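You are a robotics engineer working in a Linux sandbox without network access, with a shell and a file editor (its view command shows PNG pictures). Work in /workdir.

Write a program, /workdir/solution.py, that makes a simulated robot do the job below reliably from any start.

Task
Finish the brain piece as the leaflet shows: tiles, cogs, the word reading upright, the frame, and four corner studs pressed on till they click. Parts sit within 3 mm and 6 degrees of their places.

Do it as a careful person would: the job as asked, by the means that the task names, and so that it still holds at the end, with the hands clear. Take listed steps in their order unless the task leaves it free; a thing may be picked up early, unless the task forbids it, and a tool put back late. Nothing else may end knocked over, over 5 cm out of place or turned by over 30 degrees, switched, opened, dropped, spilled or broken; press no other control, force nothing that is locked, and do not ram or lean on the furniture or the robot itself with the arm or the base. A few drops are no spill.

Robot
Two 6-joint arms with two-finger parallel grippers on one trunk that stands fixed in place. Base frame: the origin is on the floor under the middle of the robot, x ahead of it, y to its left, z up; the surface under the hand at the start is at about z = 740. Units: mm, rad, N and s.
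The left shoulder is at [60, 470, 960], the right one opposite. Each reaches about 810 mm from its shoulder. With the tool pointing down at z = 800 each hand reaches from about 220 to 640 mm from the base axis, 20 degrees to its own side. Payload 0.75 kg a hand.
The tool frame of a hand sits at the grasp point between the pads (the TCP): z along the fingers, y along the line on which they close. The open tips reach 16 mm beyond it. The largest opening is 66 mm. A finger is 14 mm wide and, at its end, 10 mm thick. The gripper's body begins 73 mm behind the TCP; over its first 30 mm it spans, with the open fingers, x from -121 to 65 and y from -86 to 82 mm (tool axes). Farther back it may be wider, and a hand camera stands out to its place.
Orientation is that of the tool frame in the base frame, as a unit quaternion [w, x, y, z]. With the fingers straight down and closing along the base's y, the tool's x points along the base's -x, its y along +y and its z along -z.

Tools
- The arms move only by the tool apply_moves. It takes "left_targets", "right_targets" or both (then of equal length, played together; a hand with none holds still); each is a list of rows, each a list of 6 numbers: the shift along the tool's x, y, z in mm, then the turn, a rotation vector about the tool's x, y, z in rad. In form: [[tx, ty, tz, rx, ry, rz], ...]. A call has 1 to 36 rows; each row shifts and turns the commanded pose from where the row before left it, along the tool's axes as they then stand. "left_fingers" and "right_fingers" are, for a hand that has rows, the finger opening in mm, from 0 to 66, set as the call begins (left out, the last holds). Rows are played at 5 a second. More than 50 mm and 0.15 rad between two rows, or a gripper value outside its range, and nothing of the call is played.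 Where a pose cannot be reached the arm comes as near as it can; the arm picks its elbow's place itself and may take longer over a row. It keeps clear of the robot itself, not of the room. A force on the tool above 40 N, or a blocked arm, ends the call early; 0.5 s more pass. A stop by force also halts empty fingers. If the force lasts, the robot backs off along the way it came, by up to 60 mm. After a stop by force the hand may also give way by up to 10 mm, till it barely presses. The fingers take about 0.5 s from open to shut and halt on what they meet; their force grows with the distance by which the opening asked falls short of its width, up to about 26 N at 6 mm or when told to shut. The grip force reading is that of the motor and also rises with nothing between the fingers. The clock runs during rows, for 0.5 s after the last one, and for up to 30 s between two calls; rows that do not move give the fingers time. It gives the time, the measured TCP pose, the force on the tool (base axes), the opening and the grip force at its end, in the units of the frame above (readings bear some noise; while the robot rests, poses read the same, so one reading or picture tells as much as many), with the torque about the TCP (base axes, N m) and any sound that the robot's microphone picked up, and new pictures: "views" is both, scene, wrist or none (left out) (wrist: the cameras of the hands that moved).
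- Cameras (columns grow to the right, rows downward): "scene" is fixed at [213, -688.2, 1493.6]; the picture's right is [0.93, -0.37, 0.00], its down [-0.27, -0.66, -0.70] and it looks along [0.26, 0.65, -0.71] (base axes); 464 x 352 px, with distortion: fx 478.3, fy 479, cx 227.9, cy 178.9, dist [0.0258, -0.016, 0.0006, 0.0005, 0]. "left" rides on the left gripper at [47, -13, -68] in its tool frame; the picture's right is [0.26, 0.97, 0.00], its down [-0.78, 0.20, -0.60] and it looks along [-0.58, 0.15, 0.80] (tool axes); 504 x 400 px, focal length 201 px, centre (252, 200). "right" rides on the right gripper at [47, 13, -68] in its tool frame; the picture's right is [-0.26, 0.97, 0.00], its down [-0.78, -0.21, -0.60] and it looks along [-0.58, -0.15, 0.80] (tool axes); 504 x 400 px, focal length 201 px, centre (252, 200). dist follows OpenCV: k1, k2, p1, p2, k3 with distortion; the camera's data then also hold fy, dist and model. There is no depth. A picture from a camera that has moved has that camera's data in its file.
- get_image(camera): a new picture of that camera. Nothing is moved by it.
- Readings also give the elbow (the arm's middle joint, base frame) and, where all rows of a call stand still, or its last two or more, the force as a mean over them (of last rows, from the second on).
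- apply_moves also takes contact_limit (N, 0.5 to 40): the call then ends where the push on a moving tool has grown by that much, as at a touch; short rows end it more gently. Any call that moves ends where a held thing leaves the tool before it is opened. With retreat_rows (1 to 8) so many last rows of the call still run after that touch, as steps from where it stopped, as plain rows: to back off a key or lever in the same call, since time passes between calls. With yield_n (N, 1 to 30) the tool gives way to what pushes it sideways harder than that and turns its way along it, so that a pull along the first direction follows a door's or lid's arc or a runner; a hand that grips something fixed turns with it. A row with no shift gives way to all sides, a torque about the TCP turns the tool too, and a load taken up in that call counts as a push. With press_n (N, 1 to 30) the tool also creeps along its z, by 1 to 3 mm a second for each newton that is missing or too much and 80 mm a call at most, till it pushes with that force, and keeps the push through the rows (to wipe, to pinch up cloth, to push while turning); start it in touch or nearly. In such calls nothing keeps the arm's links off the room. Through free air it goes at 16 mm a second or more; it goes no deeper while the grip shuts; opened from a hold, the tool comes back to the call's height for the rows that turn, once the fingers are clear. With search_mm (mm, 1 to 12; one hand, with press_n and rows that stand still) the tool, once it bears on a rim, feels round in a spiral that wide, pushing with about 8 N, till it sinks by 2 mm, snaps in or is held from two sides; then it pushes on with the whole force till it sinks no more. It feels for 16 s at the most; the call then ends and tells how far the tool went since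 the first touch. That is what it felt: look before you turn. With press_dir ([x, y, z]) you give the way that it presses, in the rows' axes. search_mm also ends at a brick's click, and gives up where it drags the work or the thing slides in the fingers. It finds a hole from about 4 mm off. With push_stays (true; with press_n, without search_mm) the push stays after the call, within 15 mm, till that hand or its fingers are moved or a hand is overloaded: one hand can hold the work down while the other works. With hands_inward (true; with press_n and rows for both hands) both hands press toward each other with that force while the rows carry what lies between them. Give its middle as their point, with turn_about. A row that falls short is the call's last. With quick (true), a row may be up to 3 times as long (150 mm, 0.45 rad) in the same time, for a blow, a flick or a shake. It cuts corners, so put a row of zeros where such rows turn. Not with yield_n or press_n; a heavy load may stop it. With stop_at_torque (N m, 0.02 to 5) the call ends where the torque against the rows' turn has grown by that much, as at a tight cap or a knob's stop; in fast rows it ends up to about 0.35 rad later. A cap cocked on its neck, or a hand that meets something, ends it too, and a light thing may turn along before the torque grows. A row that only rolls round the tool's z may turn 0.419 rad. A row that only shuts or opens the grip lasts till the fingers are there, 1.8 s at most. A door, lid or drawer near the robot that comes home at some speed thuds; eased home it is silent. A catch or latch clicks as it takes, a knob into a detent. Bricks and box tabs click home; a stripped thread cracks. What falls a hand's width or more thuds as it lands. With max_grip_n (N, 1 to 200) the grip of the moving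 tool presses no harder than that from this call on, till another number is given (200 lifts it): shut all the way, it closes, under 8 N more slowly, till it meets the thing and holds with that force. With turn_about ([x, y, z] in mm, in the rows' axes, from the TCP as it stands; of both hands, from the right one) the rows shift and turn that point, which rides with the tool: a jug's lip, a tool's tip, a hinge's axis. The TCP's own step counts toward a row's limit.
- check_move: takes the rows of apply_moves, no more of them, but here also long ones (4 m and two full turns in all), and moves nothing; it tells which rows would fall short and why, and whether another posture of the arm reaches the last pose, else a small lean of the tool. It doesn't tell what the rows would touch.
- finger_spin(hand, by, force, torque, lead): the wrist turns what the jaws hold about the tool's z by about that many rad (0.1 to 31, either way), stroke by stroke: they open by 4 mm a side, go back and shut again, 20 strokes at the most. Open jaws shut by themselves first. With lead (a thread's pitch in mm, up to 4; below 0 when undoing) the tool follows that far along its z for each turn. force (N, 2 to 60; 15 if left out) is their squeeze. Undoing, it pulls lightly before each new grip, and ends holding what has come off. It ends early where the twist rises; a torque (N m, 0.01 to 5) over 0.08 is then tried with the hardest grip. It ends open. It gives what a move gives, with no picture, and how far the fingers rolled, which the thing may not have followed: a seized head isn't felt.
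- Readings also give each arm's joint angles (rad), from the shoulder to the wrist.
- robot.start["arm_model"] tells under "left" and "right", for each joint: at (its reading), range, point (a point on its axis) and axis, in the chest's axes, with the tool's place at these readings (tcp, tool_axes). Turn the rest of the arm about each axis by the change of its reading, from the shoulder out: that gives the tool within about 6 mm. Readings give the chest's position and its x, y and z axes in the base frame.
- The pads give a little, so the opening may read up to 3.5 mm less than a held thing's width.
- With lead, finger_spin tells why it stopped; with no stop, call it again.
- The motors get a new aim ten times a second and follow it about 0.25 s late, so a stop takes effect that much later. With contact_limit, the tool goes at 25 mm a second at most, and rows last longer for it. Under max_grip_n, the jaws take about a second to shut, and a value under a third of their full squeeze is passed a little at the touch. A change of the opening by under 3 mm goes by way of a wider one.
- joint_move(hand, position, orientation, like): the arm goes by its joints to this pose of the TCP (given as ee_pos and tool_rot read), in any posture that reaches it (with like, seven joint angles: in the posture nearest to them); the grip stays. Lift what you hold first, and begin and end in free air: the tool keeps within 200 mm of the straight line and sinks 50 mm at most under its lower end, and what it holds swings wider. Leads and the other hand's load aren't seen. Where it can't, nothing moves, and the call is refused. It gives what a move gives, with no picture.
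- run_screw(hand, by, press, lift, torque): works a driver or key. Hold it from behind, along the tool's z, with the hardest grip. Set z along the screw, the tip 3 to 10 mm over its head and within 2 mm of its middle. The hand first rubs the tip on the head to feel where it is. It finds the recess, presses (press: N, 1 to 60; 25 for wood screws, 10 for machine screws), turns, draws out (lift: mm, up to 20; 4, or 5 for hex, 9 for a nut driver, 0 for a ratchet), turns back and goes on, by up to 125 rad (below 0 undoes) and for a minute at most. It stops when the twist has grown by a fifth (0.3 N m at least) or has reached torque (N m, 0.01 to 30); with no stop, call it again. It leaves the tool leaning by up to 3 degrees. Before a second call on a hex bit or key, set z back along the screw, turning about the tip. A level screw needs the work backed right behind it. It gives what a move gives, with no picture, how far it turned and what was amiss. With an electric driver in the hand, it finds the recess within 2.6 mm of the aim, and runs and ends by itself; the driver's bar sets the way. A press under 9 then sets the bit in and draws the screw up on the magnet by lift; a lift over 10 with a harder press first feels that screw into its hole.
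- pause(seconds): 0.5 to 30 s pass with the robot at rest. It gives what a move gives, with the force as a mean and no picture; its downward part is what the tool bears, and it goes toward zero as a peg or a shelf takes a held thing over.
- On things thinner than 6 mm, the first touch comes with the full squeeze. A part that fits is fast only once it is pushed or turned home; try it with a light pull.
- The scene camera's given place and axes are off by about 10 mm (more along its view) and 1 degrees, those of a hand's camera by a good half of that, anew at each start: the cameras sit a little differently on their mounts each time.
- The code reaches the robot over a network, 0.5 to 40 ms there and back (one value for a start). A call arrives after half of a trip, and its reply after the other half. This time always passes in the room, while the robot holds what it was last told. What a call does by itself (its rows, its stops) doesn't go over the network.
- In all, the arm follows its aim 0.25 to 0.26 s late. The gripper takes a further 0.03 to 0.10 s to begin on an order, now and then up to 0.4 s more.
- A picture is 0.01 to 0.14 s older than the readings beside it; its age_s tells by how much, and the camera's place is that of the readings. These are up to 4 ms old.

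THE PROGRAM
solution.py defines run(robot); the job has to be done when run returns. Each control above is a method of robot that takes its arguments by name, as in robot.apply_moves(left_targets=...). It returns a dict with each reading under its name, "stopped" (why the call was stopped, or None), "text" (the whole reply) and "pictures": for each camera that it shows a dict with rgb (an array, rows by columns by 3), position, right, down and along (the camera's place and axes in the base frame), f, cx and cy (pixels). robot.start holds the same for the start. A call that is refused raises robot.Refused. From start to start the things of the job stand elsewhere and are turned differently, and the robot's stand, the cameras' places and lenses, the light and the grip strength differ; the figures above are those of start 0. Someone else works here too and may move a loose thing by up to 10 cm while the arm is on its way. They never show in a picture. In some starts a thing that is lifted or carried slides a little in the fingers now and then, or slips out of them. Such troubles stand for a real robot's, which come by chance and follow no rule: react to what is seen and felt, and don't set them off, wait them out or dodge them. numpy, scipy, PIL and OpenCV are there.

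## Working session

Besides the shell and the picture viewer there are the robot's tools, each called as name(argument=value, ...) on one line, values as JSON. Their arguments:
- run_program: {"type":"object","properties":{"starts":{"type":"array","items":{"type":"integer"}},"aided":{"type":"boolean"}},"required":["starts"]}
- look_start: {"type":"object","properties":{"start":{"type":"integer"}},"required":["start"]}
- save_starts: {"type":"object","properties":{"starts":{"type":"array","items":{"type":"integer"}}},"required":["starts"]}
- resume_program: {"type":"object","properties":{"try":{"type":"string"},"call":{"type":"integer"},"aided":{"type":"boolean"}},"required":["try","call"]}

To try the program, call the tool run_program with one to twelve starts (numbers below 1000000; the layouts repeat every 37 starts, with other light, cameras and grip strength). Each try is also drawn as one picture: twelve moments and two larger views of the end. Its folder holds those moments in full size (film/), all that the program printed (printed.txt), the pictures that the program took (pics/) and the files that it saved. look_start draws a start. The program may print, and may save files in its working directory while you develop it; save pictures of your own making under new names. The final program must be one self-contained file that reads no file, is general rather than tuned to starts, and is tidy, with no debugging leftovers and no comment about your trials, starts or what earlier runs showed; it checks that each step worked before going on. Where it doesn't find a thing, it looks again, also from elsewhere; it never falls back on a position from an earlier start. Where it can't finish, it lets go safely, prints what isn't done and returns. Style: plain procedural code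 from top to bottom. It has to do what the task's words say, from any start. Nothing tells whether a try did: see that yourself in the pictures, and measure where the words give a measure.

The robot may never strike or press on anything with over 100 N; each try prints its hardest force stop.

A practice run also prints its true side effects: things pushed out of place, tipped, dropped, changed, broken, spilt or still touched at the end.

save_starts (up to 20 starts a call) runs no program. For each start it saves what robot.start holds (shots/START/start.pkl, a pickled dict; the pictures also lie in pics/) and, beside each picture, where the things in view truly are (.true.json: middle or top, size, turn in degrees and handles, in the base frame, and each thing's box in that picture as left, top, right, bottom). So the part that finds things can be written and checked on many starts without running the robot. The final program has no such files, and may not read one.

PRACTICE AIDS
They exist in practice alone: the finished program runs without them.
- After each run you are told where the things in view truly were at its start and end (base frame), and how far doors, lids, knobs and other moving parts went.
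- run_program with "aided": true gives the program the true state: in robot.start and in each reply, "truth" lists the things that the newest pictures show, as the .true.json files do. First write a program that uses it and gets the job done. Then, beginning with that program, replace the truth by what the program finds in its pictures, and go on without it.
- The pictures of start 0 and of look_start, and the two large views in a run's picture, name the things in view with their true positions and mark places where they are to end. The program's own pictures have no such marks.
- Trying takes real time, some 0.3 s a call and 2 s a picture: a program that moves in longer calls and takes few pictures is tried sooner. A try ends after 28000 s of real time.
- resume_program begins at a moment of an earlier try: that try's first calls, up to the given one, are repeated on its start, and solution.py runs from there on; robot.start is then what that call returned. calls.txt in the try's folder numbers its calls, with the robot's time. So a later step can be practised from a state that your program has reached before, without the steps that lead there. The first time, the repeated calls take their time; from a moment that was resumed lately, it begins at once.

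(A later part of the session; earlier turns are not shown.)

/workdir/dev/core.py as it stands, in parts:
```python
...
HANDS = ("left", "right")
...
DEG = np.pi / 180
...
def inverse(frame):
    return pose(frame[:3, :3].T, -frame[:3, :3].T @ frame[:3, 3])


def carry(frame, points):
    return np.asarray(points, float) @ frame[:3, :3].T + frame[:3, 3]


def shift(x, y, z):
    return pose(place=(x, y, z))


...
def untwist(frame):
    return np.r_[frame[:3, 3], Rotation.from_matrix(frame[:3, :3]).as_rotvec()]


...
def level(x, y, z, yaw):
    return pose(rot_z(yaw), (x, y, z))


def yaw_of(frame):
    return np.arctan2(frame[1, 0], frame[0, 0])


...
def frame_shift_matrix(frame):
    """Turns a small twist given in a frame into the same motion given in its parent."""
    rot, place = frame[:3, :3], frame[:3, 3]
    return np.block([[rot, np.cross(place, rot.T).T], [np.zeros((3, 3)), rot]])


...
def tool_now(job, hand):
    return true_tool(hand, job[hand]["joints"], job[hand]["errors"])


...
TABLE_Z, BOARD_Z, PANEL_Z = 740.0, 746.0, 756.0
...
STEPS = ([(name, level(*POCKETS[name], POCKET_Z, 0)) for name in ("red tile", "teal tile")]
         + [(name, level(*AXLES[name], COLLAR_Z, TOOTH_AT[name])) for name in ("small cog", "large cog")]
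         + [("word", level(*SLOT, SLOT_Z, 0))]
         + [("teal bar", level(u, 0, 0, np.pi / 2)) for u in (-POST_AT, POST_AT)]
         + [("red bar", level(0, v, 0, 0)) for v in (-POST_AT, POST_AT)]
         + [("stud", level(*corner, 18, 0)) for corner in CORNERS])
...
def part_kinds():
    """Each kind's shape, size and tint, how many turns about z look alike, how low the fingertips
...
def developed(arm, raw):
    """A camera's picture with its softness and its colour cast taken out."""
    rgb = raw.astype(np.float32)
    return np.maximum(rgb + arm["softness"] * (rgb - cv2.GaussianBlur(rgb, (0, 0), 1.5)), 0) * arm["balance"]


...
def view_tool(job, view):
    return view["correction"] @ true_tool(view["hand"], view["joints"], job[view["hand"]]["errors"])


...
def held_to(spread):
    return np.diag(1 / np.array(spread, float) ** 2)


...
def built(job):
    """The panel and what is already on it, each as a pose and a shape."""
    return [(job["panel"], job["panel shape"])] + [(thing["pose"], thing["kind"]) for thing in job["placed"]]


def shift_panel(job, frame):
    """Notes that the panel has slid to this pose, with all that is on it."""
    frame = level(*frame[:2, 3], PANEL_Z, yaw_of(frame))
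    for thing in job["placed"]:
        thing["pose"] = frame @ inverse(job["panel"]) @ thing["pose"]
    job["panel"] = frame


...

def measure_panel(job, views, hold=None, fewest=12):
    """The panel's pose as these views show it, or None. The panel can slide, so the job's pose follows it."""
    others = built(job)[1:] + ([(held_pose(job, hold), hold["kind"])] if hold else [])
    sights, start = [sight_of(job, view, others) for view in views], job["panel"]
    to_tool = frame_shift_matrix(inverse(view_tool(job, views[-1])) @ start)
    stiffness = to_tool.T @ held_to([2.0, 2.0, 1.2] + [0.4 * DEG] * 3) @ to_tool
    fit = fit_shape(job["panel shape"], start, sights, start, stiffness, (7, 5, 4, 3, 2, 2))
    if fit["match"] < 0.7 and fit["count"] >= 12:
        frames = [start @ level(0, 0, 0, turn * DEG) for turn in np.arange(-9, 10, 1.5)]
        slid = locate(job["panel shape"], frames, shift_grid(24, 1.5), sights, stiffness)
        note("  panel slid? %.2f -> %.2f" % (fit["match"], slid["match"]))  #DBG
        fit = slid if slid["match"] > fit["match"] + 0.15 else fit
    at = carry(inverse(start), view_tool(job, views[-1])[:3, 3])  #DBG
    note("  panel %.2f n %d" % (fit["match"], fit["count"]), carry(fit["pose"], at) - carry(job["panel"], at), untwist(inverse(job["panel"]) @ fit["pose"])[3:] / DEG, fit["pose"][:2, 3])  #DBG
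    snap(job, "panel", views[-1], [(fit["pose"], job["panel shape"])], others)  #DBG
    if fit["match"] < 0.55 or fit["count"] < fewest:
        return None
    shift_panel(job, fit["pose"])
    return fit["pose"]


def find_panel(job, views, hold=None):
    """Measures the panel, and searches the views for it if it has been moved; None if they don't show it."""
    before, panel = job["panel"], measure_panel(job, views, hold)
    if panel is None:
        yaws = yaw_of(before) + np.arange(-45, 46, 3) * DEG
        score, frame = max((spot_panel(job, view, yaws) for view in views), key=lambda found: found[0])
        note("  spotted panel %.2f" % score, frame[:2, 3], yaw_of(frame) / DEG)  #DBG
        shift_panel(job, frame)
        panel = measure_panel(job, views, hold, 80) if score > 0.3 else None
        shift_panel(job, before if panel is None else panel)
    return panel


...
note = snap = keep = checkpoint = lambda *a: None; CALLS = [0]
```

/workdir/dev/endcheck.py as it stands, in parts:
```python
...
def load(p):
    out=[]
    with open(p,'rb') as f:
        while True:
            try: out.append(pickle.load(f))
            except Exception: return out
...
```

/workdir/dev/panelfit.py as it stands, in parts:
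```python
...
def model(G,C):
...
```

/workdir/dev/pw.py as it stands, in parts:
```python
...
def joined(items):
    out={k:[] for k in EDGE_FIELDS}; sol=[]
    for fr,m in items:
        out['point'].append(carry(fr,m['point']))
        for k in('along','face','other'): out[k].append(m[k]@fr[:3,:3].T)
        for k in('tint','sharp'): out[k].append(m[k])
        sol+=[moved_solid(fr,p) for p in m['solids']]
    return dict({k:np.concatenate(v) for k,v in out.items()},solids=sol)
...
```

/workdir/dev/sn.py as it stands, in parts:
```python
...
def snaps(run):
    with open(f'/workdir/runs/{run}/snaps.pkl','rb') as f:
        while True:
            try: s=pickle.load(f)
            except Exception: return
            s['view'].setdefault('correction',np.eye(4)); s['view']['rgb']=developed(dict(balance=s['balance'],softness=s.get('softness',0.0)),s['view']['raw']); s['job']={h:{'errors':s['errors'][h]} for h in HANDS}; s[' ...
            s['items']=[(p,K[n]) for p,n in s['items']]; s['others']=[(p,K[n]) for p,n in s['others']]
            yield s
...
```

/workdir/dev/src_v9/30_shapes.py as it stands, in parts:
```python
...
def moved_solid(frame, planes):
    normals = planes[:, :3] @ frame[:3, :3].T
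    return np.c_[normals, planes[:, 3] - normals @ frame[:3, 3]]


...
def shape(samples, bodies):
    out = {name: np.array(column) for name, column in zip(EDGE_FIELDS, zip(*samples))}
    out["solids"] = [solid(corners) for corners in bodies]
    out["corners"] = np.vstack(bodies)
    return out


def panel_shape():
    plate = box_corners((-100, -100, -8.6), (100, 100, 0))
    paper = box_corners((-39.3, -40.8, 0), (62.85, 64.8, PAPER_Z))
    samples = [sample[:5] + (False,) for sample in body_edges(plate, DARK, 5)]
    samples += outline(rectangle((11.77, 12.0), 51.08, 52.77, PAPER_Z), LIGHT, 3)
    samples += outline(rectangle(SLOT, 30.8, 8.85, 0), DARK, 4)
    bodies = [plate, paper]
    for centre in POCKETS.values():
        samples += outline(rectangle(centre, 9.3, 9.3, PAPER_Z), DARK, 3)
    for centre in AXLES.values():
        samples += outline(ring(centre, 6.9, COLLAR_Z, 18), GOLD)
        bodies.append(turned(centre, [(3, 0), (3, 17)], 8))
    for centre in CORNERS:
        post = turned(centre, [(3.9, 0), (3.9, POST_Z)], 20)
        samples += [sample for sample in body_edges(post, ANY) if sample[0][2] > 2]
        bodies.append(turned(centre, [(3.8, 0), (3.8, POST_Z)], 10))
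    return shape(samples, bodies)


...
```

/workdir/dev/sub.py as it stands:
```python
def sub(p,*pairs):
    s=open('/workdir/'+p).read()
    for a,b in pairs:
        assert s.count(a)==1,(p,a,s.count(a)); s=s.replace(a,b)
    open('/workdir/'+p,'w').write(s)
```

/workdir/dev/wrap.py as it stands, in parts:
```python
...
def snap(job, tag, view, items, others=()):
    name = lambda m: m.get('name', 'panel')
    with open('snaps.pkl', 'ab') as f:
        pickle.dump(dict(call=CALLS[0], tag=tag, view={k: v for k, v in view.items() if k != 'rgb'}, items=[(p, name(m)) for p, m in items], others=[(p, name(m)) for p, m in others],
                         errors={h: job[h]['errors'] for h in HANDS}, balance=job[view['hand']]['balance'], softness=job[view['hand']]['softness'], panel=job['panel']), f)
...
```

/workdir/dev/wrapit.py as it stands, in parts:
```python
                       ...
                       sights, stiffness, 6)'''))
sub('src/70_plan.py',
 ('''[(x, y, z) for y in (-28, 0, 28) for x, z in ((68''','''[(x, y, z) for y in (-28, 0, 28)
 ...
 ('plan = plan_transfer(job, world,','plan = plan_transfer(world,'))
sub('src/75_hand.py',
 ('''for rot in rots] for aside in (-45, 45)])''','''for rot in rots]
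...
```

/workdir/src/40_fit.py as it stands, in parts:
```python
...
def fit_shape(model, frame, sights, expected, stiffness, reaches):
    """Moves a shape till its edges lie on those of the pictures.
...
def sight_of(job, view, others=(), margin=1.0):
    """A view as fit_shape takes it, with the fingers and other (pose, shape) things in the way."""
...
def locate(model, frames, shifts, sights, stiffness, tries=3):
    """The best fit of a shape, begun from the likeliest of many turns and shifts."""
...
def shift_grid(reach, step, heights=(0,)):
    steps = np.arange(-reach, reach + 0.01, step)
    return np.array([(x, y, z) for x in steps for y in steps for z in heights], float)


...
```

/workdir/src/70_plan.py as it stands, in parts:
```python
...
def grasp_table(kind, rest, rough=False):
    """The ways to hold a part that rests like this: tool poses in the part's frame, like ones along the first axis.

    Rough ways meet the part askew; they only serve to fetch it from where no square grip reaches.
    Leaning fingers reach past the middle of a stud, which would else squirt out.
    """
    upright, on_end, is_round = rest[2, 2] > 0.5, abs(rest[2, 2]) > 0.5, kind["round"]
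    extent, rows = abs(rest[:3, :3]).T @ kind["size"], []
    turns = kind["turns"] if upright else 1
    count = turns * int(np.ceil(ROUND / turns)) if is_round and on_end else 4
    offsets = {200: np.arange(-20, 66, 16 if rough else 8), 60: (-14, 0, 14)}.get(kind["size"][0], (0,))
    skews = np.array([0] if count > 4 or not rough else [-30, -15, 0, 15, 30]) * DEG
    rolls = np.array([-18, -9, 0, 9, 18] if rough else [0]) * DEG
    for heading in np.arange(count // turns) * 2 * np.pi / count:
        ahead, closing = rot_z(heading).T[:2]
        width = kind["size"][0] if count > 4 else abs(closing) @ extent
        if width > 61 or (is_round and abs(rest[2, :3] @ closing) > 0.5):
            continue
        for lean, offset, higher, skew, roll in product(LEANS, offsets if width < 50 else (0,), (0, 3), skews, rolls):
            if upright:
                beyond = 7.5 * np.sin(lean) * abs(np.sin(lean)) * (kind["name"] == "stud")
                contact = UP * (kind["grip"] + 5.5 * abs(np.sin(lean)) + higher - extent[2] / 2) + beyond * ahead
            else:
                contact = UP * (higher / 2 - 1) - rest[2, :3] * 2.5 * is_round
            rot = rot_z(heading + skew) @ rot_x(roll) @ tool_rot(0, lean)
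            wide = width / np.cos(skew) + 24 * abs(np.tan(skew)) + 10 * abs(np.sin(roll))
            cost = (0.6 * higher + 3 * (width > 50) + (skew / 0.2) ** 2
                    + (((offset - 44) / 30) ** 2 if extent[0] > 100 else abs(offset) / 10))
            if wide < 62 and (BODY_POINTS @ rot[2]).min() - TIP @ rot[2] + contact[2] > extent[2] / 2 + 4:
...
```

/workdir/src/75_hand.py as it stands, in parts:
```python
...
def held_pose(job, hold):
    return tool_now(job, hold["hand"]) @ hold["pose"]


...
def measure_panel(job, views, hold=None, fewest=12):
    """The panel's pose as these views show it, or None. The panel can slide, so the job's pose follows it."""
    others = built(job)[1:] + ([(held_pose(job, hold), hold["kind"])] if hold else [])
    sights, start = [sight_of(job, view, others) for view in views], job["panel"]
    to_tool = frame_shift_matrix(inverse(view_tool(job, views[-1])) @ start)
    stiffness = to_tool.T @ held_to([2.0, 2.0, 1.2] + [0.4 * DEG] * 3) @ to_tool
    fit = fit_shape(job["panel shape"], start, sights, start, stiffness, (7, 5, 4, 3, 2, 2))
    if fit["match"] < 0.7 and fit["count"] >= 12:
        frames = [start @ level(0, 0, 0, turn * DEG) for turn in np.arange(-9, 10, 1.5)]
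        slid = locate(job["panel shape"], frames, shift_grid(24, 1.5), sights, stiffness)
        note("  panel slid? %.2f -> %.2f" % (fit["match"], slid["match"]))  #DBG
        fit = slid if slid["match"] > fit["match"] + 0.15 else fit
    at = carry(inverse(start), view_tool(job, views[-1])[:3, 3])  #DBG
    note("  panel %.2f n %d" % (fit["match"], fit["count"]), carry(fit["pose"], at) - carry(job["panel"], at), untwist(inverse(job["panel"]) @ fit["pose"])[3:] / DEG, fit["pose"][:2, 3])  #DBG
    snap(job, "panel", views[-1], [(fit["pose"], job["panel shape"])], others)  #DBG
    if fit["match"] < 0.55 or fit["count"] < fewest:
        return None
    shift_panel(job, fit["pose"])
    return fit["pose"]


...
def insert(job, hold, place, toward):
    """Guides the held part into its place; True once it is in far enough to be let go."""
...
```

```bash
cd /workdir && cp -r src dev/src_v10 && cat src/50_calib.py | sed -n 1,140p && cat dev/build.sh && cat dev/core.py | head -20
```

```text
# ---------------------------------------------------------------- maps of the table

MAP_LOW, MAP_HIGH = np.array([160.0, -680.0]), np.array([880.0, 680.0])


def map_grid(cell):
    return np.meshgrid(*(np.arange(low, high, cell) for low, high in zip(MAP_LOW, MAP_HIGH)),
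                       indexing="ij", sparse=True)


def table_map(job, view, z, cell, others=(), slant=2.1):
    """A view laid flat on the plane at height z (rows along x, columns along y), and where it holds."""
    _, camera, blocks, _ = sight_of(job, view, others)
    rows, columns = view["rgb"].shape[:2]
    grid = np.dstack(np.meshgrid(np.arange(0, columns, 4), np.arange(0, rows, 4))) + 1.5
    rays = unit(np.dstack([(grid - view["centre"]) / view["f"], np.ones(grid.shape[:2])]).reshape(-1, 3))
    sinking = -rays @ camera[2, :3]
    ends = rays * (camera[2, 3] - z) / np.maximum(sinking, 0.1)[:, None]
    free = (sinking > 1 / slant) & ~hidden(np.zeros(3), ends, blocks, 2.5)
    free = cv2.resize(np.uint8(free.reshape(grid.shape[:2])), (columns, rows), interpolation=cv2.INTER_NEAREST)
    lens = np.array([[view["f"], 0, view["centre"][0]], [0, view["f"], view["centre"][1]], [0, 0, 1]])
    warp = lens @ (inverse(camera) @ [[0, cell, MAP_LOW[0]], [cell, 0, MAP_LOW[1]], [0, 0, z], [0, 0, 1]])[:3]
    x, y = map_grid(cell)
    flat, valid = (cv2.warpPerspective(picture, warp, (y.size, x.size), flags=cv2.WARP_INVERSE_MAP | way)
                   for picture, way in ((view["rgb"], cv2.INTER_LINEAR), (free, cv2.INTER_NEAREST)))
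    return flat, (valid > 0) & (np.hypot(x - camera[0, 3], y - camera[1, 3]) < slant * (camera[2, 3] - z))


def match_pattern(flat, valid, cell, pattern, size, yaws):
    """Where a pattern (a function of u and v, 0 where it tells nothing) best fits a map."""
    best = (-1.0, None)
    valid = valid.astype(np.float32)
    flat = flat.astype(np.float32) * valid
    x, y = np.meshgrid(*[np.arange(-size, size + 1) * cell] * 2, indexing="ij")
    for yaw in yaws:
        wanted = pattern(x * np.cos(yaw) + y * np.sin(yaw), y * np.cos(yaw) - x * np.sin(yaw)).astype(np.float32)
        used = (wanted != 0).astype(np.float32)
        count, sum_a, sum_aa, sum_b, sum_bb, sum_ab = (
            cv2.filter2D(a, -1, b, borderType=cv2.BORDER_CONSTANT) for a, b in (
                (valid, used), (flat, used), (flat * flat, used), (valid, wanted), (valid, wanted ** 2),
                (flat, wanted)))
        count = np.maximum(count, 1)
        spread = np.maximum(sum_aa - sum_a ** 2 / count, 0.02 * count) * np.maximum(sum_bb - sum_b ** 2 / count, 1)
        score = (sum_ab - sum_a * sum_b / count) / np.sqrt(spread) * np.sqrt(count / used.sum())
        at = np.unravel_index(np.argmax(score), score.shape)
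        if score[at] > best[0]:
            best = (float(score[at]), (*(MAP_LOW + np.array(at) * cell), yaw))
    return best


def panel_pattern(u, v):
    out = np.where(np.maximum(abs(u), abs(v)) < 100, 0.3, np.where(np.maximum(abs(u), abs(v)) < 112, 1.1, 0))
    out[(abs(u - 11.8) < 51) & (abs(v - 12) < 53)] = 1.7
    for centre in POCKETS.values():
        out[np.maximum(abs(u - centre[0]), abs(v - centre[1])) < 10] = 0.2
    for centre in AXLES.values():
        out[np.hypot(u - centre[0], v - centre[1]) < 7] = 1.2
    return out


def spot_panel(job, view, yaws):
    """A score and the panel's rough pose in one view."""
    flat, valid = table_map(job, view, PANEL_Z + 2, 4.0)
    score, (x, y, yaw) = match_pattern(np.log(flat.mean(2) + 25), valid, 4.0, panel_pattern, 40, yaws)
    return score, level(x, y, PANEL_Z, yaw)


# ---------------------------------------------------------------- calibration

def measure_fingers(job, hand, views):
    """Finds how the camera sits on the hand, and how soft it is, from the open fingers, dark in every view."""
    brightest = np.sort([view["raw"].mean(2) for view in views], axis=0)[-2].astype(np.float32)
    limit = cv2.threshold(brightest.astype(np.uint8), 0, 255, cv2.THRESH_OTSU)[0]
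    outline_only = cv2.GaussianBlur(np.float32(200) * (brightest > 0.8 * limit), (0, 0), 1)
    to_camera = frame_shift_matrix(inverse(MOUNT[hand]))
    stiffness, fit = to_camera.T @ held_to(ARM_SPREAD[6:12]) @ to_camera, {"pose": np.eye(4)}
    for gray, reaches in ((outline_only, (40, 40, 30, 20, 12, 8, 5)), (brightest, (3, 2, 2))):
        sight = (dict(views[0], rgb=np.dstack([gray] * 3)), MOUNT[hand], [], 0)
        fit = fit_shape(finger_shape(66.0), fit["pose"], [sight], np.eye(4), stiffness, reaches)
    if fit["match"] > 0.6:
        job[hand]["mount"] = inverse(fit["pose"]) @ MOUNT[hand]
        job[hand]["errors"][6:12] = untwist(inverse(MOUNT[hand]) @ job[hand]["mount"])
        edges = visible_edges(sight[0], finger_shape(66.0), inverse(job[hand]["mount"]), [], 0)
        slope = edge_strength(sight[0], edges, 3)[1]
        job[hand]["softness"] = float(np.clip(4.8 - 18 * np.median(slope.max(1) / (slope.sum(1) + 1e-6)), 0, 2))
        note("SOFT", hand, "%.2f" % job[hand]["softness"])  #DBG
    return fit["match"] > 0.6


def calibration_misses(job, hand, errors, panel):
    """How badly an arm's errors and the panel's pose explain all that its camera has measured."""
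    arm, mount = job[hand], camera_mount(hand, errors)
    misses = [untwist(mount @ inverse(arm["mount"])) / [0.4, 0.15, 0.4, 0.3 * DEG, 0.3 * DEG, 0.2 * DEG]]
    for joints, seen, root in arm["keys"]:
        misses.append(root @ untwist(mount @ seen @ inverse(panel) @ true_tool(hand, joints, errors)))
    return np.array(misses)


def calibrate(job, rounds=2):
    """Fits the errors of both arms and the panel's place to all key views."""
    size = len(ARM_SPREAD)
    scale = np.r_[ARM_SPREAD, ARM_SPREAD, 100, 100, 1]
    state = np.r_[job["left"]["errors"], job["right"]["errors"], job["panel"][:2, 3], yaw_of(job["panel"])]
    for _ in range(rounds):
        normal = np.diag(np.r_[np.ones(2 * size), 0.01, 0.01, 0.01])
        pull = np.r_[-state[:-3] / scale[:-3], 0, 0, 0]
        for number, hand in enumerate(HANDS):
            if "mount" not in job[hand]:
                continue
            columns = np.r_[number * size:(number + 1) * size, 2 * size:2 * size + 3]
            tries = [state[columns] + nudge for nudge in np.vstack([0 * columns, np.diag(scale[columns] * 1e-4)])]
            misses = np.array([calibration_misses(job, hand, own[:-3], level(own[-3], own[-2], PANEL_Z, own[-1]))
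                               for own in tries])
            weight = np.repeat(1 / np.sqrt(1 + (misses[0] ** 2).sum(1) / 20), 6)
            slopes = (misses[1:] - misses[0]).reshape(len(columns), -1) / 1e-4
            normal[np.ix_(columns, columns)] += (slopes * weight) @ slopes.T
            pull[columns] -= slopes @ (weight * misses[0].ravel())
        state = state + np.linalg.solve(normal, pull) * scale
    job["left"]["errors"], job["right"]["errors"] = state[:size], state[size:-3]
    job["panel"] = level(state[-3], state[-2], PANEL_Z, state[-1])


def track_panel(job, view, start, spread, reaches, others=()):
    """The panel's pose as one view shows it; spread tells how far off the tool may be."""
    to_tool = frame_shift_matrix(inverse(view_tool(job, view)) @ start)
    stiffness = to_tool.T @ held_to([spread] * 3 + [spread * 0.2 * DEG] * 3) @ to_tool
    return fit_shape(job["panel shape"], start, [sight_of(job, view, others)], start, stiffness, reaches)


def add_key(job, view, fit):
    """Keeps a view of the panel for the calibration."""
    hand = view["hand"]
    seen = inverse(view_tool(job, view)) @ fit["pose"]
    to_panel = frame_shift_matrix(inverse(seen))
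    information = to_panel.T @ fit["information"] @ to_panel + held_to([30] * 3 + [0.2] * 3)
    spread = np.linalg.inv(information) + np.diag(np.array([0.2] * 3 + [0.06 * DEG] * 3) ** 2)
    in_camera = inverse(view_camera(job, view)) @ fit["pose"]
    job[hand]["keys"].append((view["joints"], in_camera, np.linalg.cholesky(np.linalg.inv(spread)).T))


#!/bin/bash
# usage: build.sh [extra files...]  -> solution.py with debug wrapper ; build.sh final -> clean file
cd /workdir; cat src/*.py | grep -v '#DBG' > dev/final.py; (cat src/*.py; echo 'note = snap = keep = checkpoint = lambda *a: None; CALLS = [0]') > dev/core.py
if [ "$1" = final ]; then cp dev/final.py solution.py; else cat src/*.py dev/wrap.py "$@" > solution.py; fi
python3 -m py_compile solution.py dev/core.py
"""Builds the brain piece: tiles, cogs, word, frame bars and corner studs.

The hand cameras measure everything. Known shapes are fitted to the edges in their pictures; the
panel serves as the target on which each arm is calibrated. Poses are 4x4 matrices, in mm and rad.
"""
from itertools import product

import cv2
import numpy as np
from scipy.spatial import ConvexHull
from scipy.spatial.transform import Rotation

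HANDS = ("left", "right")
SIDE = {"left": 1.0, "right": -1.0}
DEG = np.pi / 180
UP = np.array([0.0, 0.0, 1.0])


# ---------------------------------------------------------------- poses
```

```bash
cd /workdir && python3 - <<'E'
import sys; sys.path.insert(0,'dev')
from sub import sub
sub('src/70_plan.py',
 ('Leaning fingers reach past the middle of a stud, which would else squirt out.','Leaning fingers reach past the middle of a round part, which would else squirt out.'),
 ('beyond = 7.5 * np.sin(lean) * abs(np.sin(lean)) * (kind["name"] == "stud")','beyond = 7.5 * np.sin(lean) * abs(np.sin(lean)) * is_round'))
sub('src/30_shapes.py',
 ('''def panel_shape():''','''def joined(things):
    """Several (pose, shape) things as one shape."""
    out = {name: np.concatenate([model[name] for _, model in things]) for name in ("tint", "sharp")}
    for name in ("along", "face", "other"):
        out[name] = np.vstack([model[name] @ frame[:3, :3].T for frame, model in things])
    out["point"] = np.vstack([carry(frame, model["point"]) for frame, model in things])
    out["solids"] = [moved_solid(frame, planes) for frame, model in things for planes in model["solids"]]
    return out


def panel_shape():'''))
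sub('src/75_hand.py',
 ('''    """The panel's pose as these views show it, or None. The panel can slide, so the job's pose follows it."""
    others = built(job)[1:] + ([(held_pose(job, hold), hold["kind"])] if hold else [])
    sights, start = [sight_of(job, view, others) for view in views], job["panel"]
''','''    """The panel's pose as these views show it, or None. The panel can slide, so the job's pose follows it.

    Its own edges give the finest measure. Where they leave a doubt, the parts seated on it help to find it.
    """
    held, start = [(held_pose(job, hold), hold["kind"])] if hold else [], job["panel"]
    sights = [sight_of(job, view, built(job)[1:] + held) for view in views]
'''),
 ('''        frames = [start @ level(0, 0, 0, turn * DEG) for turn in np.arange(-9, 10, 1.5)]
        slid = locate(job["panel shape"], frames, shift_grid(24, 1.5), sights, stiffness)
        note("  panel slid? %.2f -> %.2f" % (fit["match"], slid["match"]))  #DBG
        fit = slid if slid["match"] > fit["match"] + 0.15 else fit
''','''        whole = joined([(inverse(start) @ frame, model) for frame, model in built(job)])
        open_sights = [sight_of(job, view, held) for view in views]
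        frames = [start @ level(0, 0, 0, turn * DEG) for turn in np.arange(-9, 10, 1.5)]
        near = fit_shape(whole, start, open_sights, start, stiffness, (7, 5, 4, 3, 2, 2))
        slid = locate(whole, frames, shift_grid(24, 1.5), open_sights, stiffness)
        rough = slid if slid["match"] > near["match"] + 0.05 else near
        note("  panel slid? %.2f whole %.2f -> %.2f" % (fit["match"], near["match"], slid["match"]))  #DBG
        fit = fit_shape(job["panel shape"], rough["pose"], sights, rough["pose"], 4 * stiffness, (3, 2, 2))
        fit["match"] = rough["match"]
'''),
 ('''[(fit["pose"], job["panel shape"])], others)  #DBG''','''[(fit["pose"], job["panel shape"])], built(job)[1:] + held)  #DBG'''))
E
cat src/*.py | grep -v '#DBG' > /tmp/new.py; python3 -m py_compile /tmp/new.py && grep -n "def built" -A5 src/*.py && grep -n "def shift_panel" -A10 src/*.py; ls -d runs/03[0-6]_start* | head -80 | tr '\n' ' '; ls runs/036_start*/snaps.pkl 2>/dev/null | head -2;  ls runs/035_start*/snaps.pkl | head -2
```

```text
src/60_detect.py:111:def built(job):
src/60_detect.py-112-    """The panel and what is already on it, each as a pose and a shape."""
src/60_detect.py-113-    return [(job["panel"], job["panel shape"])] + [(thing["pose"], thing["kind"]) for thing in job["placed"]]
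src/60_detect.py-114-
src/60_detect.py-115-
src/60_detect.py-116-def shift_panel(job, frame):
src/60_detect.py:116:def shift_panel(job, frame):
src/60_detect.py-117-    """Notes that the panel has slid to this pose, with all that is on it."""
src/60_detect.py-118-    frame = level(*frame[:2, 3], PANEL_Z, yaw_of(frame))
src/60_detect.py-119-    for thing in job["placed"]:
src/60_detect.py-120-        thing["pose"] = frame @ inverse(job["panel"]) @ thing["pose"]
src/60_detect.py-121-    job["panel"] = frame
src/60_detect.py-122-
src/60_detect.py-123-
src/60_detect.py-124-def middle_of(thing):
src/60_detect.py-125-    return carry(thing["pose"], UP * thing["kind"]["size"][2] / 2)
src/60_detect.py-126-
runs/030_start135 runs/030_start136 runs/030_start137 runs/030_start138 runs/030_start139 runs/030_start140 runs/030_start141 runs/030_start142 runs/030_start143 runs/030_start144 runs/030_start145 runs/030_start146 runs/031_start119 runs/031_start146 runs/031_start147 runs/031_start148 runs/031_start149 runs/031_start150 runs/031_start151 runs/031_start152 runs/031_start153 runs/031_start154 runs/031_start155 runs/031_start156 runs/032_start148 runs/032_start20 runs/032_start3 runs/032_start33 runs/033_start20 runs/033_start3 runs/034_start20 runs/035_start20 runs/035_start3 runs/036_start148 runs/036_start149 runs/036_start157 runs/036_start158 runs/036_start159 runs/036_start160 runs/036_start161 runs/036_start162 runs/036_start163 runs/036_start164 runs/036_start165 runs/036_start166 runs/036_start148/snaps.pkl
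runs/036_start149/snaps.pkl
runs/035_start20/snaps.pkl
runs/035_start3/snaps.pkl
```

```bash
cd /workdir && (cat src/*.py; echo 'note = snap = keep = checkpoint = lambda *a: None; CALLS = [0]') > dev/core.py && (cat dev/src_v10/*.py; echo 'note = snap = keep = checkpoint = lambda *a: None; CALLS = [0]') > dev/core_old.py && cat > dev/slide.py <<'E'
import sys, glob, pickle, time; sys.path.insert(0,'dev')
import core, core_old
from core import *
from endcheck import load
K=part_kinds(); PS=panel_shape()
rng=np.random.default_rng(int(sys.argv[2])); R=[]
for d in sorted(sum([glob.glob('runs/%s_start*'%a) for a in sys.argv[3:]],[])):
    for s in load(d+'/snaps.pkl'):
        if s['tag']!='panel': continue
        v=s['view']; h=v['hand']; v['rgb']=developed({'softness':s['softness'],'balance':s['balance']},v['raw'])
        oth=[(p,K[n]) for p,n in s['others']]; start=s['panel']
        n=sum(np.linalg.norm((inverse(start)@p)[:3,3]-pl[:3,3])<1 for (p,_),(_,pl) in zip(oth,STEPS))
        held=oth[n:]
        if not held: continue
        true=s['items'][0][0]; flat=level(*true[:2,3],PANEL_Z,yaw_of(true))
        far=rng.uniform(3,20); a=rng.uniform(0,7); prior=shift(far*np.cos(a),far*np.sin(a),0)@flat@level(0,0,0,rng.uniform(-1,1)*far*0.3*DEG)
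        at=lambda f: carry(f@STEPS[n][1],[[88,0,0],[-88,0,0]] if 'bar' in STEPS[n][0] else [[0,0,0]])
        row=[d[5:],s['call'],n,far]
        for M in (core_old,core):
            job={x:{'errors':s['errors'][x]} for x in HANDS}; job[h]['joints']=v['joints']
            job.update({'panel':prior,'panel shape':PS,'placed':[{'kind':K[nm],'pose':prior@pl} for nm,pl in STEPS[:n]]})
            hold={'hand':h,'kind':held[0][1],'pose':inverse(tool_now(job,h))@held[0][0]}
            t=time.time(); got=M.measure_panel(job,[v],hold); t=time.time()-t
            row+=[np.nan if got is None else np.linalg.norm((at(got)-at(true))[:,:2],axis=1).max(),t]
        R.append(row)
pickle.dump(R,open(sys.argv[1],'wb'))
E
export OMP_NUM_THREADS=1 OPENBLAS_NUM_THREADS=1; (timeout 560 python3 dev/slide.py dev/sl_a.pkl 1 036 & timeout 560 python3 dev/slide.py dev/sl_b.pkl 2 031 & wait); cat > dev/slide_sum.py <<'E'
import pickle, numpy as np, sys
R=sum([pickle.load(open(f,'rb')) for f in sys.argv[1:]],[])
A=np.array([r[2:] for r in R],float); print(len(A))
for n in range(13):
    B=A[A[:,0]==n]
    print(n,len(B),*['| ok %d  <2.5 %d none %d wrong %d t %.2f'%((B[:,c]<1.2).sum(),((B[:,c]>=1.2)&(B[:,c]<2.5)).sum(),np.isnan(B[:,c]).sum(),(B[:,c]>=2.5).sum(),B[:,c+1].mean()) for c in range(2,B.shape[1],2)])
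E
python3 dev/slide_sum.py dev/sl_a.pkl dev/sl_b.pkl
```

```text
377
0 37 | ok 35  <2.5 0 none 2 wrong 0 t 0.43 | ok 35  <2.5 0 none 2 wrong 0 t 0.46
1 32 | ok 30  <2.5 0 none 1 wrong 1 t 0.32 | ok 31  <2.5 0 none 1 wrong 0 t 0.41
2 30 | ok 30  <2.5 0 none 0 wrong 0 t 0.31 | ok 30  <2.5 0 none 0 wrong 0 t 0.40
3 25 | ok 25  <2.5 0 none 0 wrong 0 t 0.35 | ok 25  <2.5 0 none 0 wrong 0 t 0.49
4 26 | ok 23  <2.5 1 none 2 wrong 0 t 0.32 | ok 24  <2.5 1 none 1 wrong 0 t 0.59
5 27 | ok 27  <2.5 0 none 0 wrong 0 t 0.28 | ok 27  <2.5 0 none 0 wrong 0 t 0.47
6 27 | ok 22  <2.5 1 none 2 wrong 2 t 0.27 | ok 25  <2.5 1 none 0 wrong 1 t 0.68
7 32 | ok 26  <2.5 1 none 4 wrong 1 t 0.24 | ok 31  <2.5 0 none 0 wrong 1 t 0.71
8 45 | ok 37  <2.5 3 none 2 wrong 3 t 0.25 | ok 41  <2.5 3 none 0 wrong 1 t 0.69
9 25 | ok 20  <2.5 1 none 2 wrong 2 t 0.19 | ok 22  <2.5 1 none 1 wrong 1 t 0.66
10 23 | ok 19  <2.5 0 none 2 wrong 2 t 0.21 | ok 21  <2.5 1 none 0 wrong 1 t 0.59
11 24 | ok 20  <2.5 1 none 1 wrong 2 t 0.27 | ok 23  <2.5 0 none 0 wrong 1 t 0.94
12 24 | ok 18  <2.5 1 none 1 wrong 4 t 0.23 | ok 21  <2.5 2 none 0 wrong 1 t 0.62
```

```bash
cd /workdir && python3 - <<'E'
import pickle, numpy as np, glob
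R=sum([pickle.load(open(f,'rb')) for f in ('dev/sl_a.pkl','dev/sl_b.pkl')],[])
for r in R:
    if not r[6]<1.2: print(r[:3],np.round(r[3:],2))
print(glob.glob('dev/*.pkl'))
E
```

```text
['036_start149', 443, np.int64(10)] [17.06   nan  0.11  2.5   0.3 ]
['036_start157', 239, np.int64(4)] [15.33   nan  0.17   nan  0.32]
['036_start157', 451, np.int64(8)] [4.24 0.42 0.2  1.43 0.59]
['036_start160', 286, np.int64(6)] [14.06  0.58  0.3   1.22  0.9 ]
['036_start160', 413, np.int64(9)] [6.68 4.83 0.03 4.83 0.03]
['036_start163', 74, np.int64(1)] [17.16 12.34  0.35   nan  0.55]
['036_start163', 676, np.int64(12)] [16.84   nan  0.37  1.32  0.87]
['036_start165', 187, np.int64(4)] [3.34 2.38 0.03 2.38 0.03]
['031_start119', 536, np.int64(11)] [10.45 11.84  0.04 11.84  0.03]
['031_start146', 468, np.int64(9)] [17.07   nan  0.     nan  0.  ]
['031_start146', 569, np.int64(12)] [11.9   7.77  0.1   1.43  0.27]
['031_start148', 1373, np.int64(8)] [15.46  0.09  0.24  1.46  0.75]
['031_start148', 1409, np.int64(8)] [18.17  0.19  0.25  1.88  0.89]
['031_start149', 42, np.int64(0)] [5.61  nan 0.49  nan 0.57]
['031_start149', 43, np.int64(0)] [19.81   nan  0.51   nan  0.41]
['031_start151', 318, np.int64(6)] [9.25 9.65 0.06 9.65 0.05]
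['031_start151', 508, np.int64(9)] [5.2  6.39 0.21 1.43 0.51]
['031_start152', 539, np.int64(12)] [7.17 9.39 0.04 9.39 0.04]
['031_start153', 515, np.int64(10)] [7.42 4.84 0.03 4.84 0.03]
['031_start154', 415, np.int64(7)] [8.85 6.63 0.05 6.63 0.06]
['031_start155', 393, np.int64(8)] [5.44 4.95 0.03 4.95 0.03]
['dev/body.pkl', 'dev/sl_a.pkl', 'dev/pw2.pkl', 'dev/sl_b.pkl', 'dev/G.pkl', 'dev/j1030.pkl', 'dev/pw1.pkl', 'dev/lines.pkl', 'dev/truth0.pkl']
```

```bash
cd /workdir && python3 - <<'E'
import sys; sys.path.insert(0,'dev')
from sub import sub
s=open('src/75_hand.py').read()
a=s.index('def measure_panel'); b=s.index('def find_panel')
new='''def measure_panel(job, views, hold=None, fewest=12):
    """The panel's pose as these views show it, or None. The panel can slide, so the job's pose follows it.

    Its own edges give the finest measure. The parts seated on it confirm that, or else help to find it.
    """
    held, start = [(held_pose(job, hold), hold["kind"])] if hold else [], job["panel"]
    whole = joined([(inverse(start) @ frame, model) for frame, model in built(job)])
    sights, open_sights = ([sight_of(job, view, others) for view in views] for others in (built(job)[1:] + held, held))
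    to_tool = frame_shift_matrix(inverse(view_tool(job, views[-1])) @ start)
    stiffness = to_tool.T @ held_to([2.0, 2.0, 1.2] + [0.4 * DEG] * 3) @ to_tool
    fit = fit_shape(job["panel shape"], start, sights, start, stiffness, (7, 5, 4, 3, 2, 2))
    check = fit_shape(whole, fit["pose"], open_sights, fit["pose"], stiffness, (3, 2, 2))
    TRACE[:] = [fit["match"], fit["count"], check["match"], 0, 0]  #TMP
    if fit["match"] < 0.7 or check["match"] < 0.6:
        frames = [start @ level(0, 0, 0, turn * DEG) for turn in np.arange(-9, 10, 1.5)]
        slid = locate(whole, frames, shift_grid(24, 1.5), open_sights, stiffness)
        note("  panel slid? %.2f whole %.2f -> %.2f" % (fit["match"], check["match"], slid["match"]))  #DBG
        check = slid if slid["match"] > check["match"] + 0.05 else check
        fit = fit_shape(job["panel shape"], check["pose"], sights, check["pose"], 4 * stiffness, (3, 2, 2))
        TRACE[3:] = [check["match"], fit["match"]]  #TMP
    at = carry(inverse(start), view_tool(job, views[-1])[:3, 3])  #DBG
    note("  panel %.2f n %d whole %.2f" % (fit["match"], fit["count"], check["match"]), carry(fit["pose"], at) - carry(job["panel"], at), untwist(inverse(job["panel"]) @ fit["pose"])[3:] / DEG, fit["pose"][:2, 3])  #DBG
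    snap(job, "panel", views[-1], [(fit["pose"], job["panel shape"])], built(job)[1:] + held)  #DBG
    if check["match"] < 0.55 or fit["count"] < fewest:
        return None
    shift_panel(job, fit["pose"])
    return fit["pose"]


'''
open('src/75_hand.py','w').write(s[:a]+new+s[b:])
E
(cat src/*.py; echo 'note = snap = keep = checkpoint = lambda *a: None; CALLS = [0]; TRACE=[]') > dev/core.py
cat > dev/slide.py <<'E'
import sys, glob, pickle, time; sys.path.insert(0,'dev')
import core, core_old
from core import *
from endcheck import load
K=part_kinds(); PS=panel_shape()
rng=np.random.default_rng(int(sys.argv[2])); R=[]
for d in sorted(sum([glob.glob('runs/%s_start*'%a) for a in sys.argv[3:]],[])):
    for s in load(d+'/snaps.pkl'):
        if s['tag']!='panel': continue
        v=s['view']; h=v['hand']; v['rgb']=developed({'softness':s['softness'],'balance':s['balance']},v['raw']); v['correction']=np.eye(4)
        oth=[(p,K[n]) for p,n in s['others']]; start=s['panel']
        n=sum(np.linalg.norm((inverse(start)@p)[:3,3]-pl[:3,3])<1 for (p,_),(_,pl) in zip(oth,STEPS))
        held=oth[n:]
        true=s['items'][0][0]; flat=level(*true[:2,3],PANEL_Z,yaw_of(true))
        at=lambda f: carry(f@STEPS[min(n,12)][1],[[88,0,0],[-88,0,0]] if 'bar' in STEPS[min(n,12)][0] else [[0,0,0]])
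        for mode in (0,rng.choice([1,1,2])):
            far=(0,rng.uniform(3,20),rng.uniform(35,100))[mode]; a=rng.uniform(0,7); prior=shift(far*np.cos(a),far*np.sin(a),0)@flat@level(0,0,0,rng.uniform(-1,1)*far*0.3*DEG) if mode else start
            row=[d[5:],s['call'],n,bool(held),mode,far]
            for M in (core_old,core):
                job={x:{'errors':s['errors'][x]} for x in HANDS}; job[h]['joints']=v['joints']
                job.update({'panel':prior,'panel shape':PS,'placed':[{'kind':K[nm],'pose':prior@pl} for nm,pl in STEPS[:n]]})
                hold={'hand':h,'kind':held[0][1],'pose':inverse(tool_now(job,h))@held[0][0]} if held else None
                got=M.measure_panel(job,[v],hold)
                row+=[np.nan if got is None else np.linalg.norm((at(got)-at(true))[:,:2],axis=1).max()]
            R.append(row+list(core.TRACE))
    pickle.dump(R,open(sys.argv[1],'wb'))
E
export OMP_NUM_THREADS=1 OPENBLAS_NUM_THREADS=1; (timeout 560 python3 dev/slide.py dev/sl_a.pkl 1 036 & timeout 560 python3 dev/slide.py dev/sl_b.pkl 2 031 & wait); cat > dev/slide_sum.py <<'E'
import pickle, numpy as np, sys
R=sum([pickle.load(open(f,'rb')) for f in sys.argv[1:]],[])
A=np.array([r[2:] for r in R],float); print(len(A))
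for held in (1,0):
  for mode in range(3):
    B=A[(A[:,1]==held)&(A[:,2]==mode)]
    print('held',held,'mode',mode,len(B),*['| ok %d  <2.5 %d none %d wrong %d'%((B[:,c]<1.2).sum(),((B[:,c]>=1.2)&(B[:,c]<2.5)).sum(),np.isnan(B[:,c]).sum(),(B[:,c]>=2.5).sum()) for c in (4,5)],'wide',(B[:,9]>0).sum())
for r in R:
    if (r[4]==0 and not r[7]<1.2) or r[7]>2.5: print(r[:2],np.round(np.array(r[2:],float),2).tolist())
E
python3 dev/slide_sum.py dev/sl_a.pkl dev/sl_b.pkl
```

```text
1420
held 1 mode 0 377 | ok 374  <2.5 0 none 3 wrong 0 | ok 374  <2.5 0 none 3 wrong 0 wide 3
held 1 mode 1 247 | ok 219  <2.5 4 none 14 wrong 10 | ok 233  <2.5 7 none 6 wrong 1 wide 218
held 1 mode 2 130 | ok 0  <2.5 0 none 127 wrong 3 | ok 0  <2.5 0 none 127 wrong 3 wide 130
held 0 mode 0 333 | ok 330  <2.5 2 none 1 wrong 0 | ok 330  <2.5 2 none 1 wrong 0 wide 14
held 0 mode 1 227 | ok 206  <2.5 8 none 5 wrong 8 | ok 219  <2.5 6 none 0 wrong 2 wide 184
held 0 mode 2 106 | ok 0  <2.5 0 none 102 wrong 4 | ok 0  <2.5 0 none 106 wrong 0 wide 106
['036_start149', 326] [7.0, 1.0, 2.0, 38.02, nan, 26.06, 0.18, 83.0, 0.13, 0.58, 0.56]
['036_start157', 495] [9.0, 1.0, 2.0, 39.84, nan, 23.4, 0.24, 61.0, 0.21, 0.56, 0.34]
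['036_start158', 428] [9.0, 1.0, 0.0, 0.0, nan, nan, 1.0, 5.0, 0.77, 0.0, 0.0]
['036_start165', 442] [8.0, 0.0, 0.0, 0.0, 0.03, nan, 0.68, 136.0, 0.55, 0.55, 0.69]
['031_start119', 304] [7.0, 1.0, 2.0, 38.43, nan, 20.64, 0.21, 54.0, 0.18, 0.6, 0.82]
['031_start146', 487] [9.0, 0.0, 0.0, 0.0, 1.77, 2.45, 0.58, 26.0, 0.67, 0.67, 0.57]
['031_start146', 487] [9.0, 0.0, 1.0, 18.58, nan, 2.52, 0.24, 24.0, 0.13, 0.65, 0.43]
['031_start149', 42] [0.0, 1.0, 0.0, 0.0, nan, nan, 0.19, 256.0, 0.2, 0.2, 0.2]
['031_start149', 43] [0.0, 1.0, 0.0, 0.0, nan, nan, 0.21, 250.0, 0.21, 0.32, 0.3]
['031_start149', 636] [10.0, 0.0, 1.0, 5.67, 3.69, 3.69, 0.81, 70.0, 0.83, 0.0, 0.0]
['031_start149', 690] [10.0, 0.0, 0.0, 0.0, 1.44, 1.44, 0.86, 104.0, 0.76, 0.0, 0.0]
['031_start150', 329] [7.0, 1.0, 1.0, 17.07, 0.21, 8.02, 0.44, 73.0, 0.41, 0.6, 0.54]
```

```bash
cd /workdir && python3 - <<'E'
import sys; sys.path.insert(0,'dev')
from sub import sub
sub('src/75_hand.py',('if check["match"] < 0.55 or fit["count"] < fewest:','if 0.7 * check["match"] + 0.3 * fit["match"] < 0.6 or fit["count"] < fewest:'))
E
(cat src/*.py; echo 'note = snap = keep = checkpoint = lambda *a: None; CALLS = [0]; TRACE=[]') > dev/core.py
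export OMP_NUM_THREADS=1 OPENBLAS_NUM_THREADS=1; (timeout 570 python3 dev/slide.py dev/sl_a.pkl 3 030 & timeout 570 python3 dev/slide.py dev/sl_b.pkl 4 029 & wait); python3 dev/slide_sum.py dev/sl_a.pkl dev/sl_b.pkl
```

```text
1368
held 1 mode 0 363 | ok 363  <2.5 0 none 0 wrong 0 | ok 361  <2.5 2 none 0 wrong 0 wide 4
held 1 mode 1 241 | ok 208  <2.5 12 none 11 wrong 10 | ok 221  <2.5 16 none 4 wrong 0 wide 204
held 1 mode 2 122 | ok 0  <2.5 0 none 114 wrong 8 | ok 0  <2.5 0 none 122 wrong 0 wide 122
held 0 mode 0 321 | ok 320  <2.5 0 none 1 wrong 0 | ok 318  <2.5 0 none 3 wrong 0 wide 14
held 0 mode 1 207 | ok 192  <2.5 3 none 2 wrong 10 | ok 203  <2.5 1 none 3 wrong 0 wide 172
held 0 mode 2 114 | ok 1  <2.5 0 none 110 wrong 3 | ok 1  <2.5 0 none 113 wrong 0 wide 114
['030_start138', 475] [8.0, 0.0, 0.0, 0.0, 0.1, nan, 0.68, 140.0, 0.54, 0.54, 0.69]
['030_start140', 336] [7.0, 1.0, 0.0, 0.0, 0.0, 2.25, 0.94, 15.0, 0.56, 0.81, 0.88]
['030_start142', 672] [12.0, 0.0, 0.0, 0.0, 0.23, nan, 0.63, 29.0, 0.58, 0.58, 0.57]
['030_start143', 101] [1.0, 1.0, 0.0, 0.0, 0.0, 1.58, 0.94, 89.0, 0.58, 0.72, 0.75]
['029_start134', 466] [10.0, 0.0, 0.0, 0.0, nan, nan, 0.48, 26.0, 0.6, 0.6, 0.54]
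```

```bash
cd /workdir && python3 - <<'E'
import sys; sys.path.insert(0,'dev')
from sub import sub
sub('src/75_hand.py',('''        check = slid if slid["match"] > check["match"] + 0.05 else check
        fit = fit_shape(job["panel shape"], check["pose"], sights, check["pose"], 4 * stiffness, (3, 2, 2))
''','''        refined = fit_shape(job["panel shape"], slid["pose"], sights, slid["pose"], 2 * stiffness, (4, 3, 2, 2))
        if refined["match"] + slid["match"] > fit["match"] + check["match"] + 0.05:
            fit, check = refined, slid
'''))
E
(cat src/*.py; echo 'note = snap = keep = checkpoint = lambda *a: None; CALLS = [0]; TRACE=[]') > dev/core.py
export OMP_NUM_THREADS=1 OPENBLAS_NUM_THREADS=1; (timeout 570 python3 dev/slide.py dev/sl_a.pkl 3 030 & timeout 570 python3 dev/slide.py dev/sl_b.pkl 2 031 & wait); python3 dev/slide_sum.py dev/sl_a.pkl dev/sl_b.pkl
```

```text
1320
held 1 mode 0 351 | ok 349  <2.5 0 none 2 wrong 0 | ok 348  <2.5 1 none 2 wrong 0 wide 5
held 1 mode 1 232 | ok 201  <2.5 9 none 12 wrong 10 | ok 213  <2.5 12 none 7 wrong 0 wide 198
held 1 mode 2 119 | ok 0  <2.5 0 none 112 wrong 7 | ok 0  <2.5 0 none 118 wrong 1 wide 119
held 0 mode 0 309 | ok 306  <2.5 2 none 1 wrong 0 | ok 303  <2.5 2 none 4 wrong 0 wide 19
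held 0 mode 1 201 | ok 186  <2.5 4 none 3 wrong 8 | ok 191  <2.5 5 none 4 wrong 1 wide 163
held 0 mode 2 108 | ok 0  <2.5 0 none 103 wrong 5 | ok 0  <2.5 0 none 108 wrong 0 wide 108
['030_start138', 475] [8.0, 0.0, 0.0, 0.0, 0.1, nan, 0.68, 140.0, 0.54, 0.54, 0.68]
['030_start140', 336] [7.0, 1.0, 0.0, 0.0, 0.0, 2.25, 0.94, 15.0, 0.56, 0.81, 0.89]
['030_start142', 672] [12.0, 0.0, 0.0, 0.0, 0.23, nan, 0.63, 29.0, 0.58, 0.58, 0.63]
['031_start119', 304] [7.0, 1.0, 2.0, 38.43, nan, 20.59, 0.21, 54.0, 0.18, 0.6, 0.83]
['031_start146', 324] [5.0, 0.0, 0.0, 0.0, nan, nan, 0.49, 141.0, 0.62, 0.62, 0.49]
['031_start146', 412] [7.0, 0.0, 0.0, 0.0, 0.22, nan, 0.62, 83.0, 0.57, 0.57, 0.62]
['031_start146', 487] [9.0, 0.0, 0.0, 0.0, 1.77, 1.77, 0.58, 26.0, 0.67, 0.67, 0.58]
['031_start149', 42] [0.0, 1.0, 0.0, 0.0, nan, nan, 0.19, 256.0, 0.2, 0.24, 0.24]
['031_start149', 43] [0.0, 1.0, 0.0, 0.0, nan, nan, 0.21, 250.0, 0.21, 0.32, 0.3]
['031_start149', 636] [10.0, 0.0, 1.0, 5.67, 3.69, 3.69, 0.81, 70.0, 0.83, 0.0, 0.0]
['031_start149', 690] [10.0, 0.0, 0.0, 0.0, 1.44, 1.44, 0.86, 104.0, 0.76, 0.0, 0.0]
```

```bash
cd /workdir && sed -i '/#TMP/d' src/75_hand.py && dev/build.sh && python3 dev/lint.py dev/final.py && awk 'length>120' dev/final.py | wc -l && diff dev/final.py dev/final_v1.py
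```

```text
unused top: ['run']
undefined [] u
undefined [] v
undefined [] name
undefined [] corner
undefined [] x
undefined [] y
undefined [] z
dups []
0
465,474d464
< def joined(things):
<     """Several (pose, shape) things as one shape."""
<     out = {name: np.concatenate([model[name] for _, model in things]) for name in ("tint", "sharp")}
<     for name in ("along", "face", "other"):
<         out[name] = np.vstack([model[name] @ frame[:3, :3].T for frame, model in things])
<     out["point"] = np.vstack([carry(frame, model["point"]) for frame, model in things])
<     out["solids"] = [moved_solid(frame, planes) for frame, model in things for planes in model["solids"]]
<     return out
< 
< 
1460c1450
<     Leaning fingers reach past the middle of a round part, which would else squirt out.
---
>     Leaning fingers reach past the middle of a stud, which would else squirt out.
1476c1466
<                 beyond = 7.5 * np.sin(lean) * abs(np.sin(lean)) * is_round
---
>                 beyond = 7.5 * np.sin(lean) * abs(np.sin(lean)) * (kind["name"] == "stud")
1929,1935c1919,1921
<     """The panel's pose as these views show it, or None. The panel can slide, so the job's pose follows it.
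< 
<     Its own edges give the finest measure. The parts seated on it confirm that, or else help to find it.
<     """
<     held, start = [(held_pose(job, hold), hold["kind"])] if hold else [], job["panel"]
<     whole = joined([(inverse(start) @ frame, model) for frame, model in built(job)])
<     sights, open_sights = ([sight_of(job, view, others) for view in views] for others in (built(job)[1:] + held, held))
---
>     """The panel's pose as these views show it, or None. The panel can slide, so the job's pose follows it."""
>     others = built(job)[1:] + ([(held_pose(job, hold), hold["kind"])] if hold else [])
>     sights, start = [sight_of(job, view, others) for view in views], job["panel"]
1939,1940c1925
<     check = fit_shape(whole, fit["pose"], open_sights, fit["pose"], stiffness, (3, 2, 2))
<     if fit["match"] < 0.7 or check["match"] < 0.6:
---
>     if fit["match"] < 0.7 and fit["count"] >= 12:
1942,1946c1927,1929
<         slid = locate(whole, frames, shift_grid(24, 1.5), open_sights, stiffness)
<         refined = fit_shape(job["panel shape"], slid["pose"], sights, slid["pose"], 2 * stiffness, (4, 3, 2, 2))
<         if refined["match"] + slid["match"] > fit["match"] + check["match"] + 0.05:
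<             fit, check = refined, slid
<     if 0.7 * check["match"] + 0.3 * fit["match"] < 0.6 or fit["count"] < fewest:
---
>         slid = locate(job["panel shape"], frames, shift_grid(24, 1.5), sights, stiffness)
>         fit = slid if slid["match"] > fit["match"] + 0.15 else fit
>     if fit["match"] < 0.55 or fit["count"] < fewest:
```

```bash
cd /workdir && ls dev | tr '\n' ' '; grep -l "truth0\|plan_move" dev/*.py | tr '\n' ' '
```

```text
G.pkl __pycache__ a.png an1.py an2.py an3.py an4.py b.png b1.py b2.py ba.py base.py before_wrap.py blur.py blur2.py blur3.py blur4.py body.pkl build.sh c.png c1.py c1.txt c2.py c2.txt c3.py c4.py c5.py cog3.py cog4.py cogdrift.py cogdrift2.py cogtrace.py core.py core_old.py cover.py d1.py d2.py d3.py e1.py e2.py e3.py e4.py e5.py end037.txt end038.txt end039.txt endcheck.py ends.py final.py final_v1.py fing.py fing2.py flip.py flip2.py fz.py ho.py ho2.py hv.py j10.py j1030.pkl j11.py j12.py j13.py j14.py j15.py j16.py j2.py j3.py j4.py j5.py j6.py j7.py j8.py j9.py jl.py judge.py k1.py k2.py k3.py k4.py k4a.txt k4b.txt k5.py k6.py k6.txt k7.py kin.py lay0.png lay1.png lean.py lf.py lg.py lines.pkl lint.py m_scene0.png m_scene1.png m_scene2.png mem.txt mont.py off.py only.py oor.py p1.py p1a.txt p1b.txt p2.py p3.py panelfit.py picl.py plot.py plotlay.py pw.py pw1.pkl pw2.pkl pw2.py r1.py r2.py rail.py rect0.py replay.py res.py resume.py resume_tpl.py rolltest.py rp2.py seat.py sheet.py show.py sl_a.pkl sl_b.pkl slide.py slide_sum.py sn.py src_v1 src_v10 src_v2 src_v3 src_v4 src_v5 src_v6 src_v7 src_v8 src_v9 st1.py st2.py stops.py sub.py sum.sh t1.py t2.py t3.py t30.py t40.py t41.py t42.py t43.py t44.py t45.py t46.py th.py tm.py tm2.py tr.py trk0.py truth0.pkl truth_tab.py truth_tab.txt v_left.png v_right.png v_scene.png wl.py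 wm.py wr.py wr2.py wrap.py wrapit.py x1.py x2.py x3.py x4.py x5.py x6.py x7.py x8.py zoom.py zstat.py dev/before_wrap.py dev/blur4.py dev/c2.py dev/core.py dev/core_old.py dev/cover.py dev/final.py dev/final_v1.py dev/flip.py dev/flip2.py dev/fz.py dev/ho.py dev/ho2.py dev/p1.py dev/plotlay.py dev/r2.py dev/res.py dev/t30.py dev/t44.py dev/truth_tab.py dev/x1.py 
```

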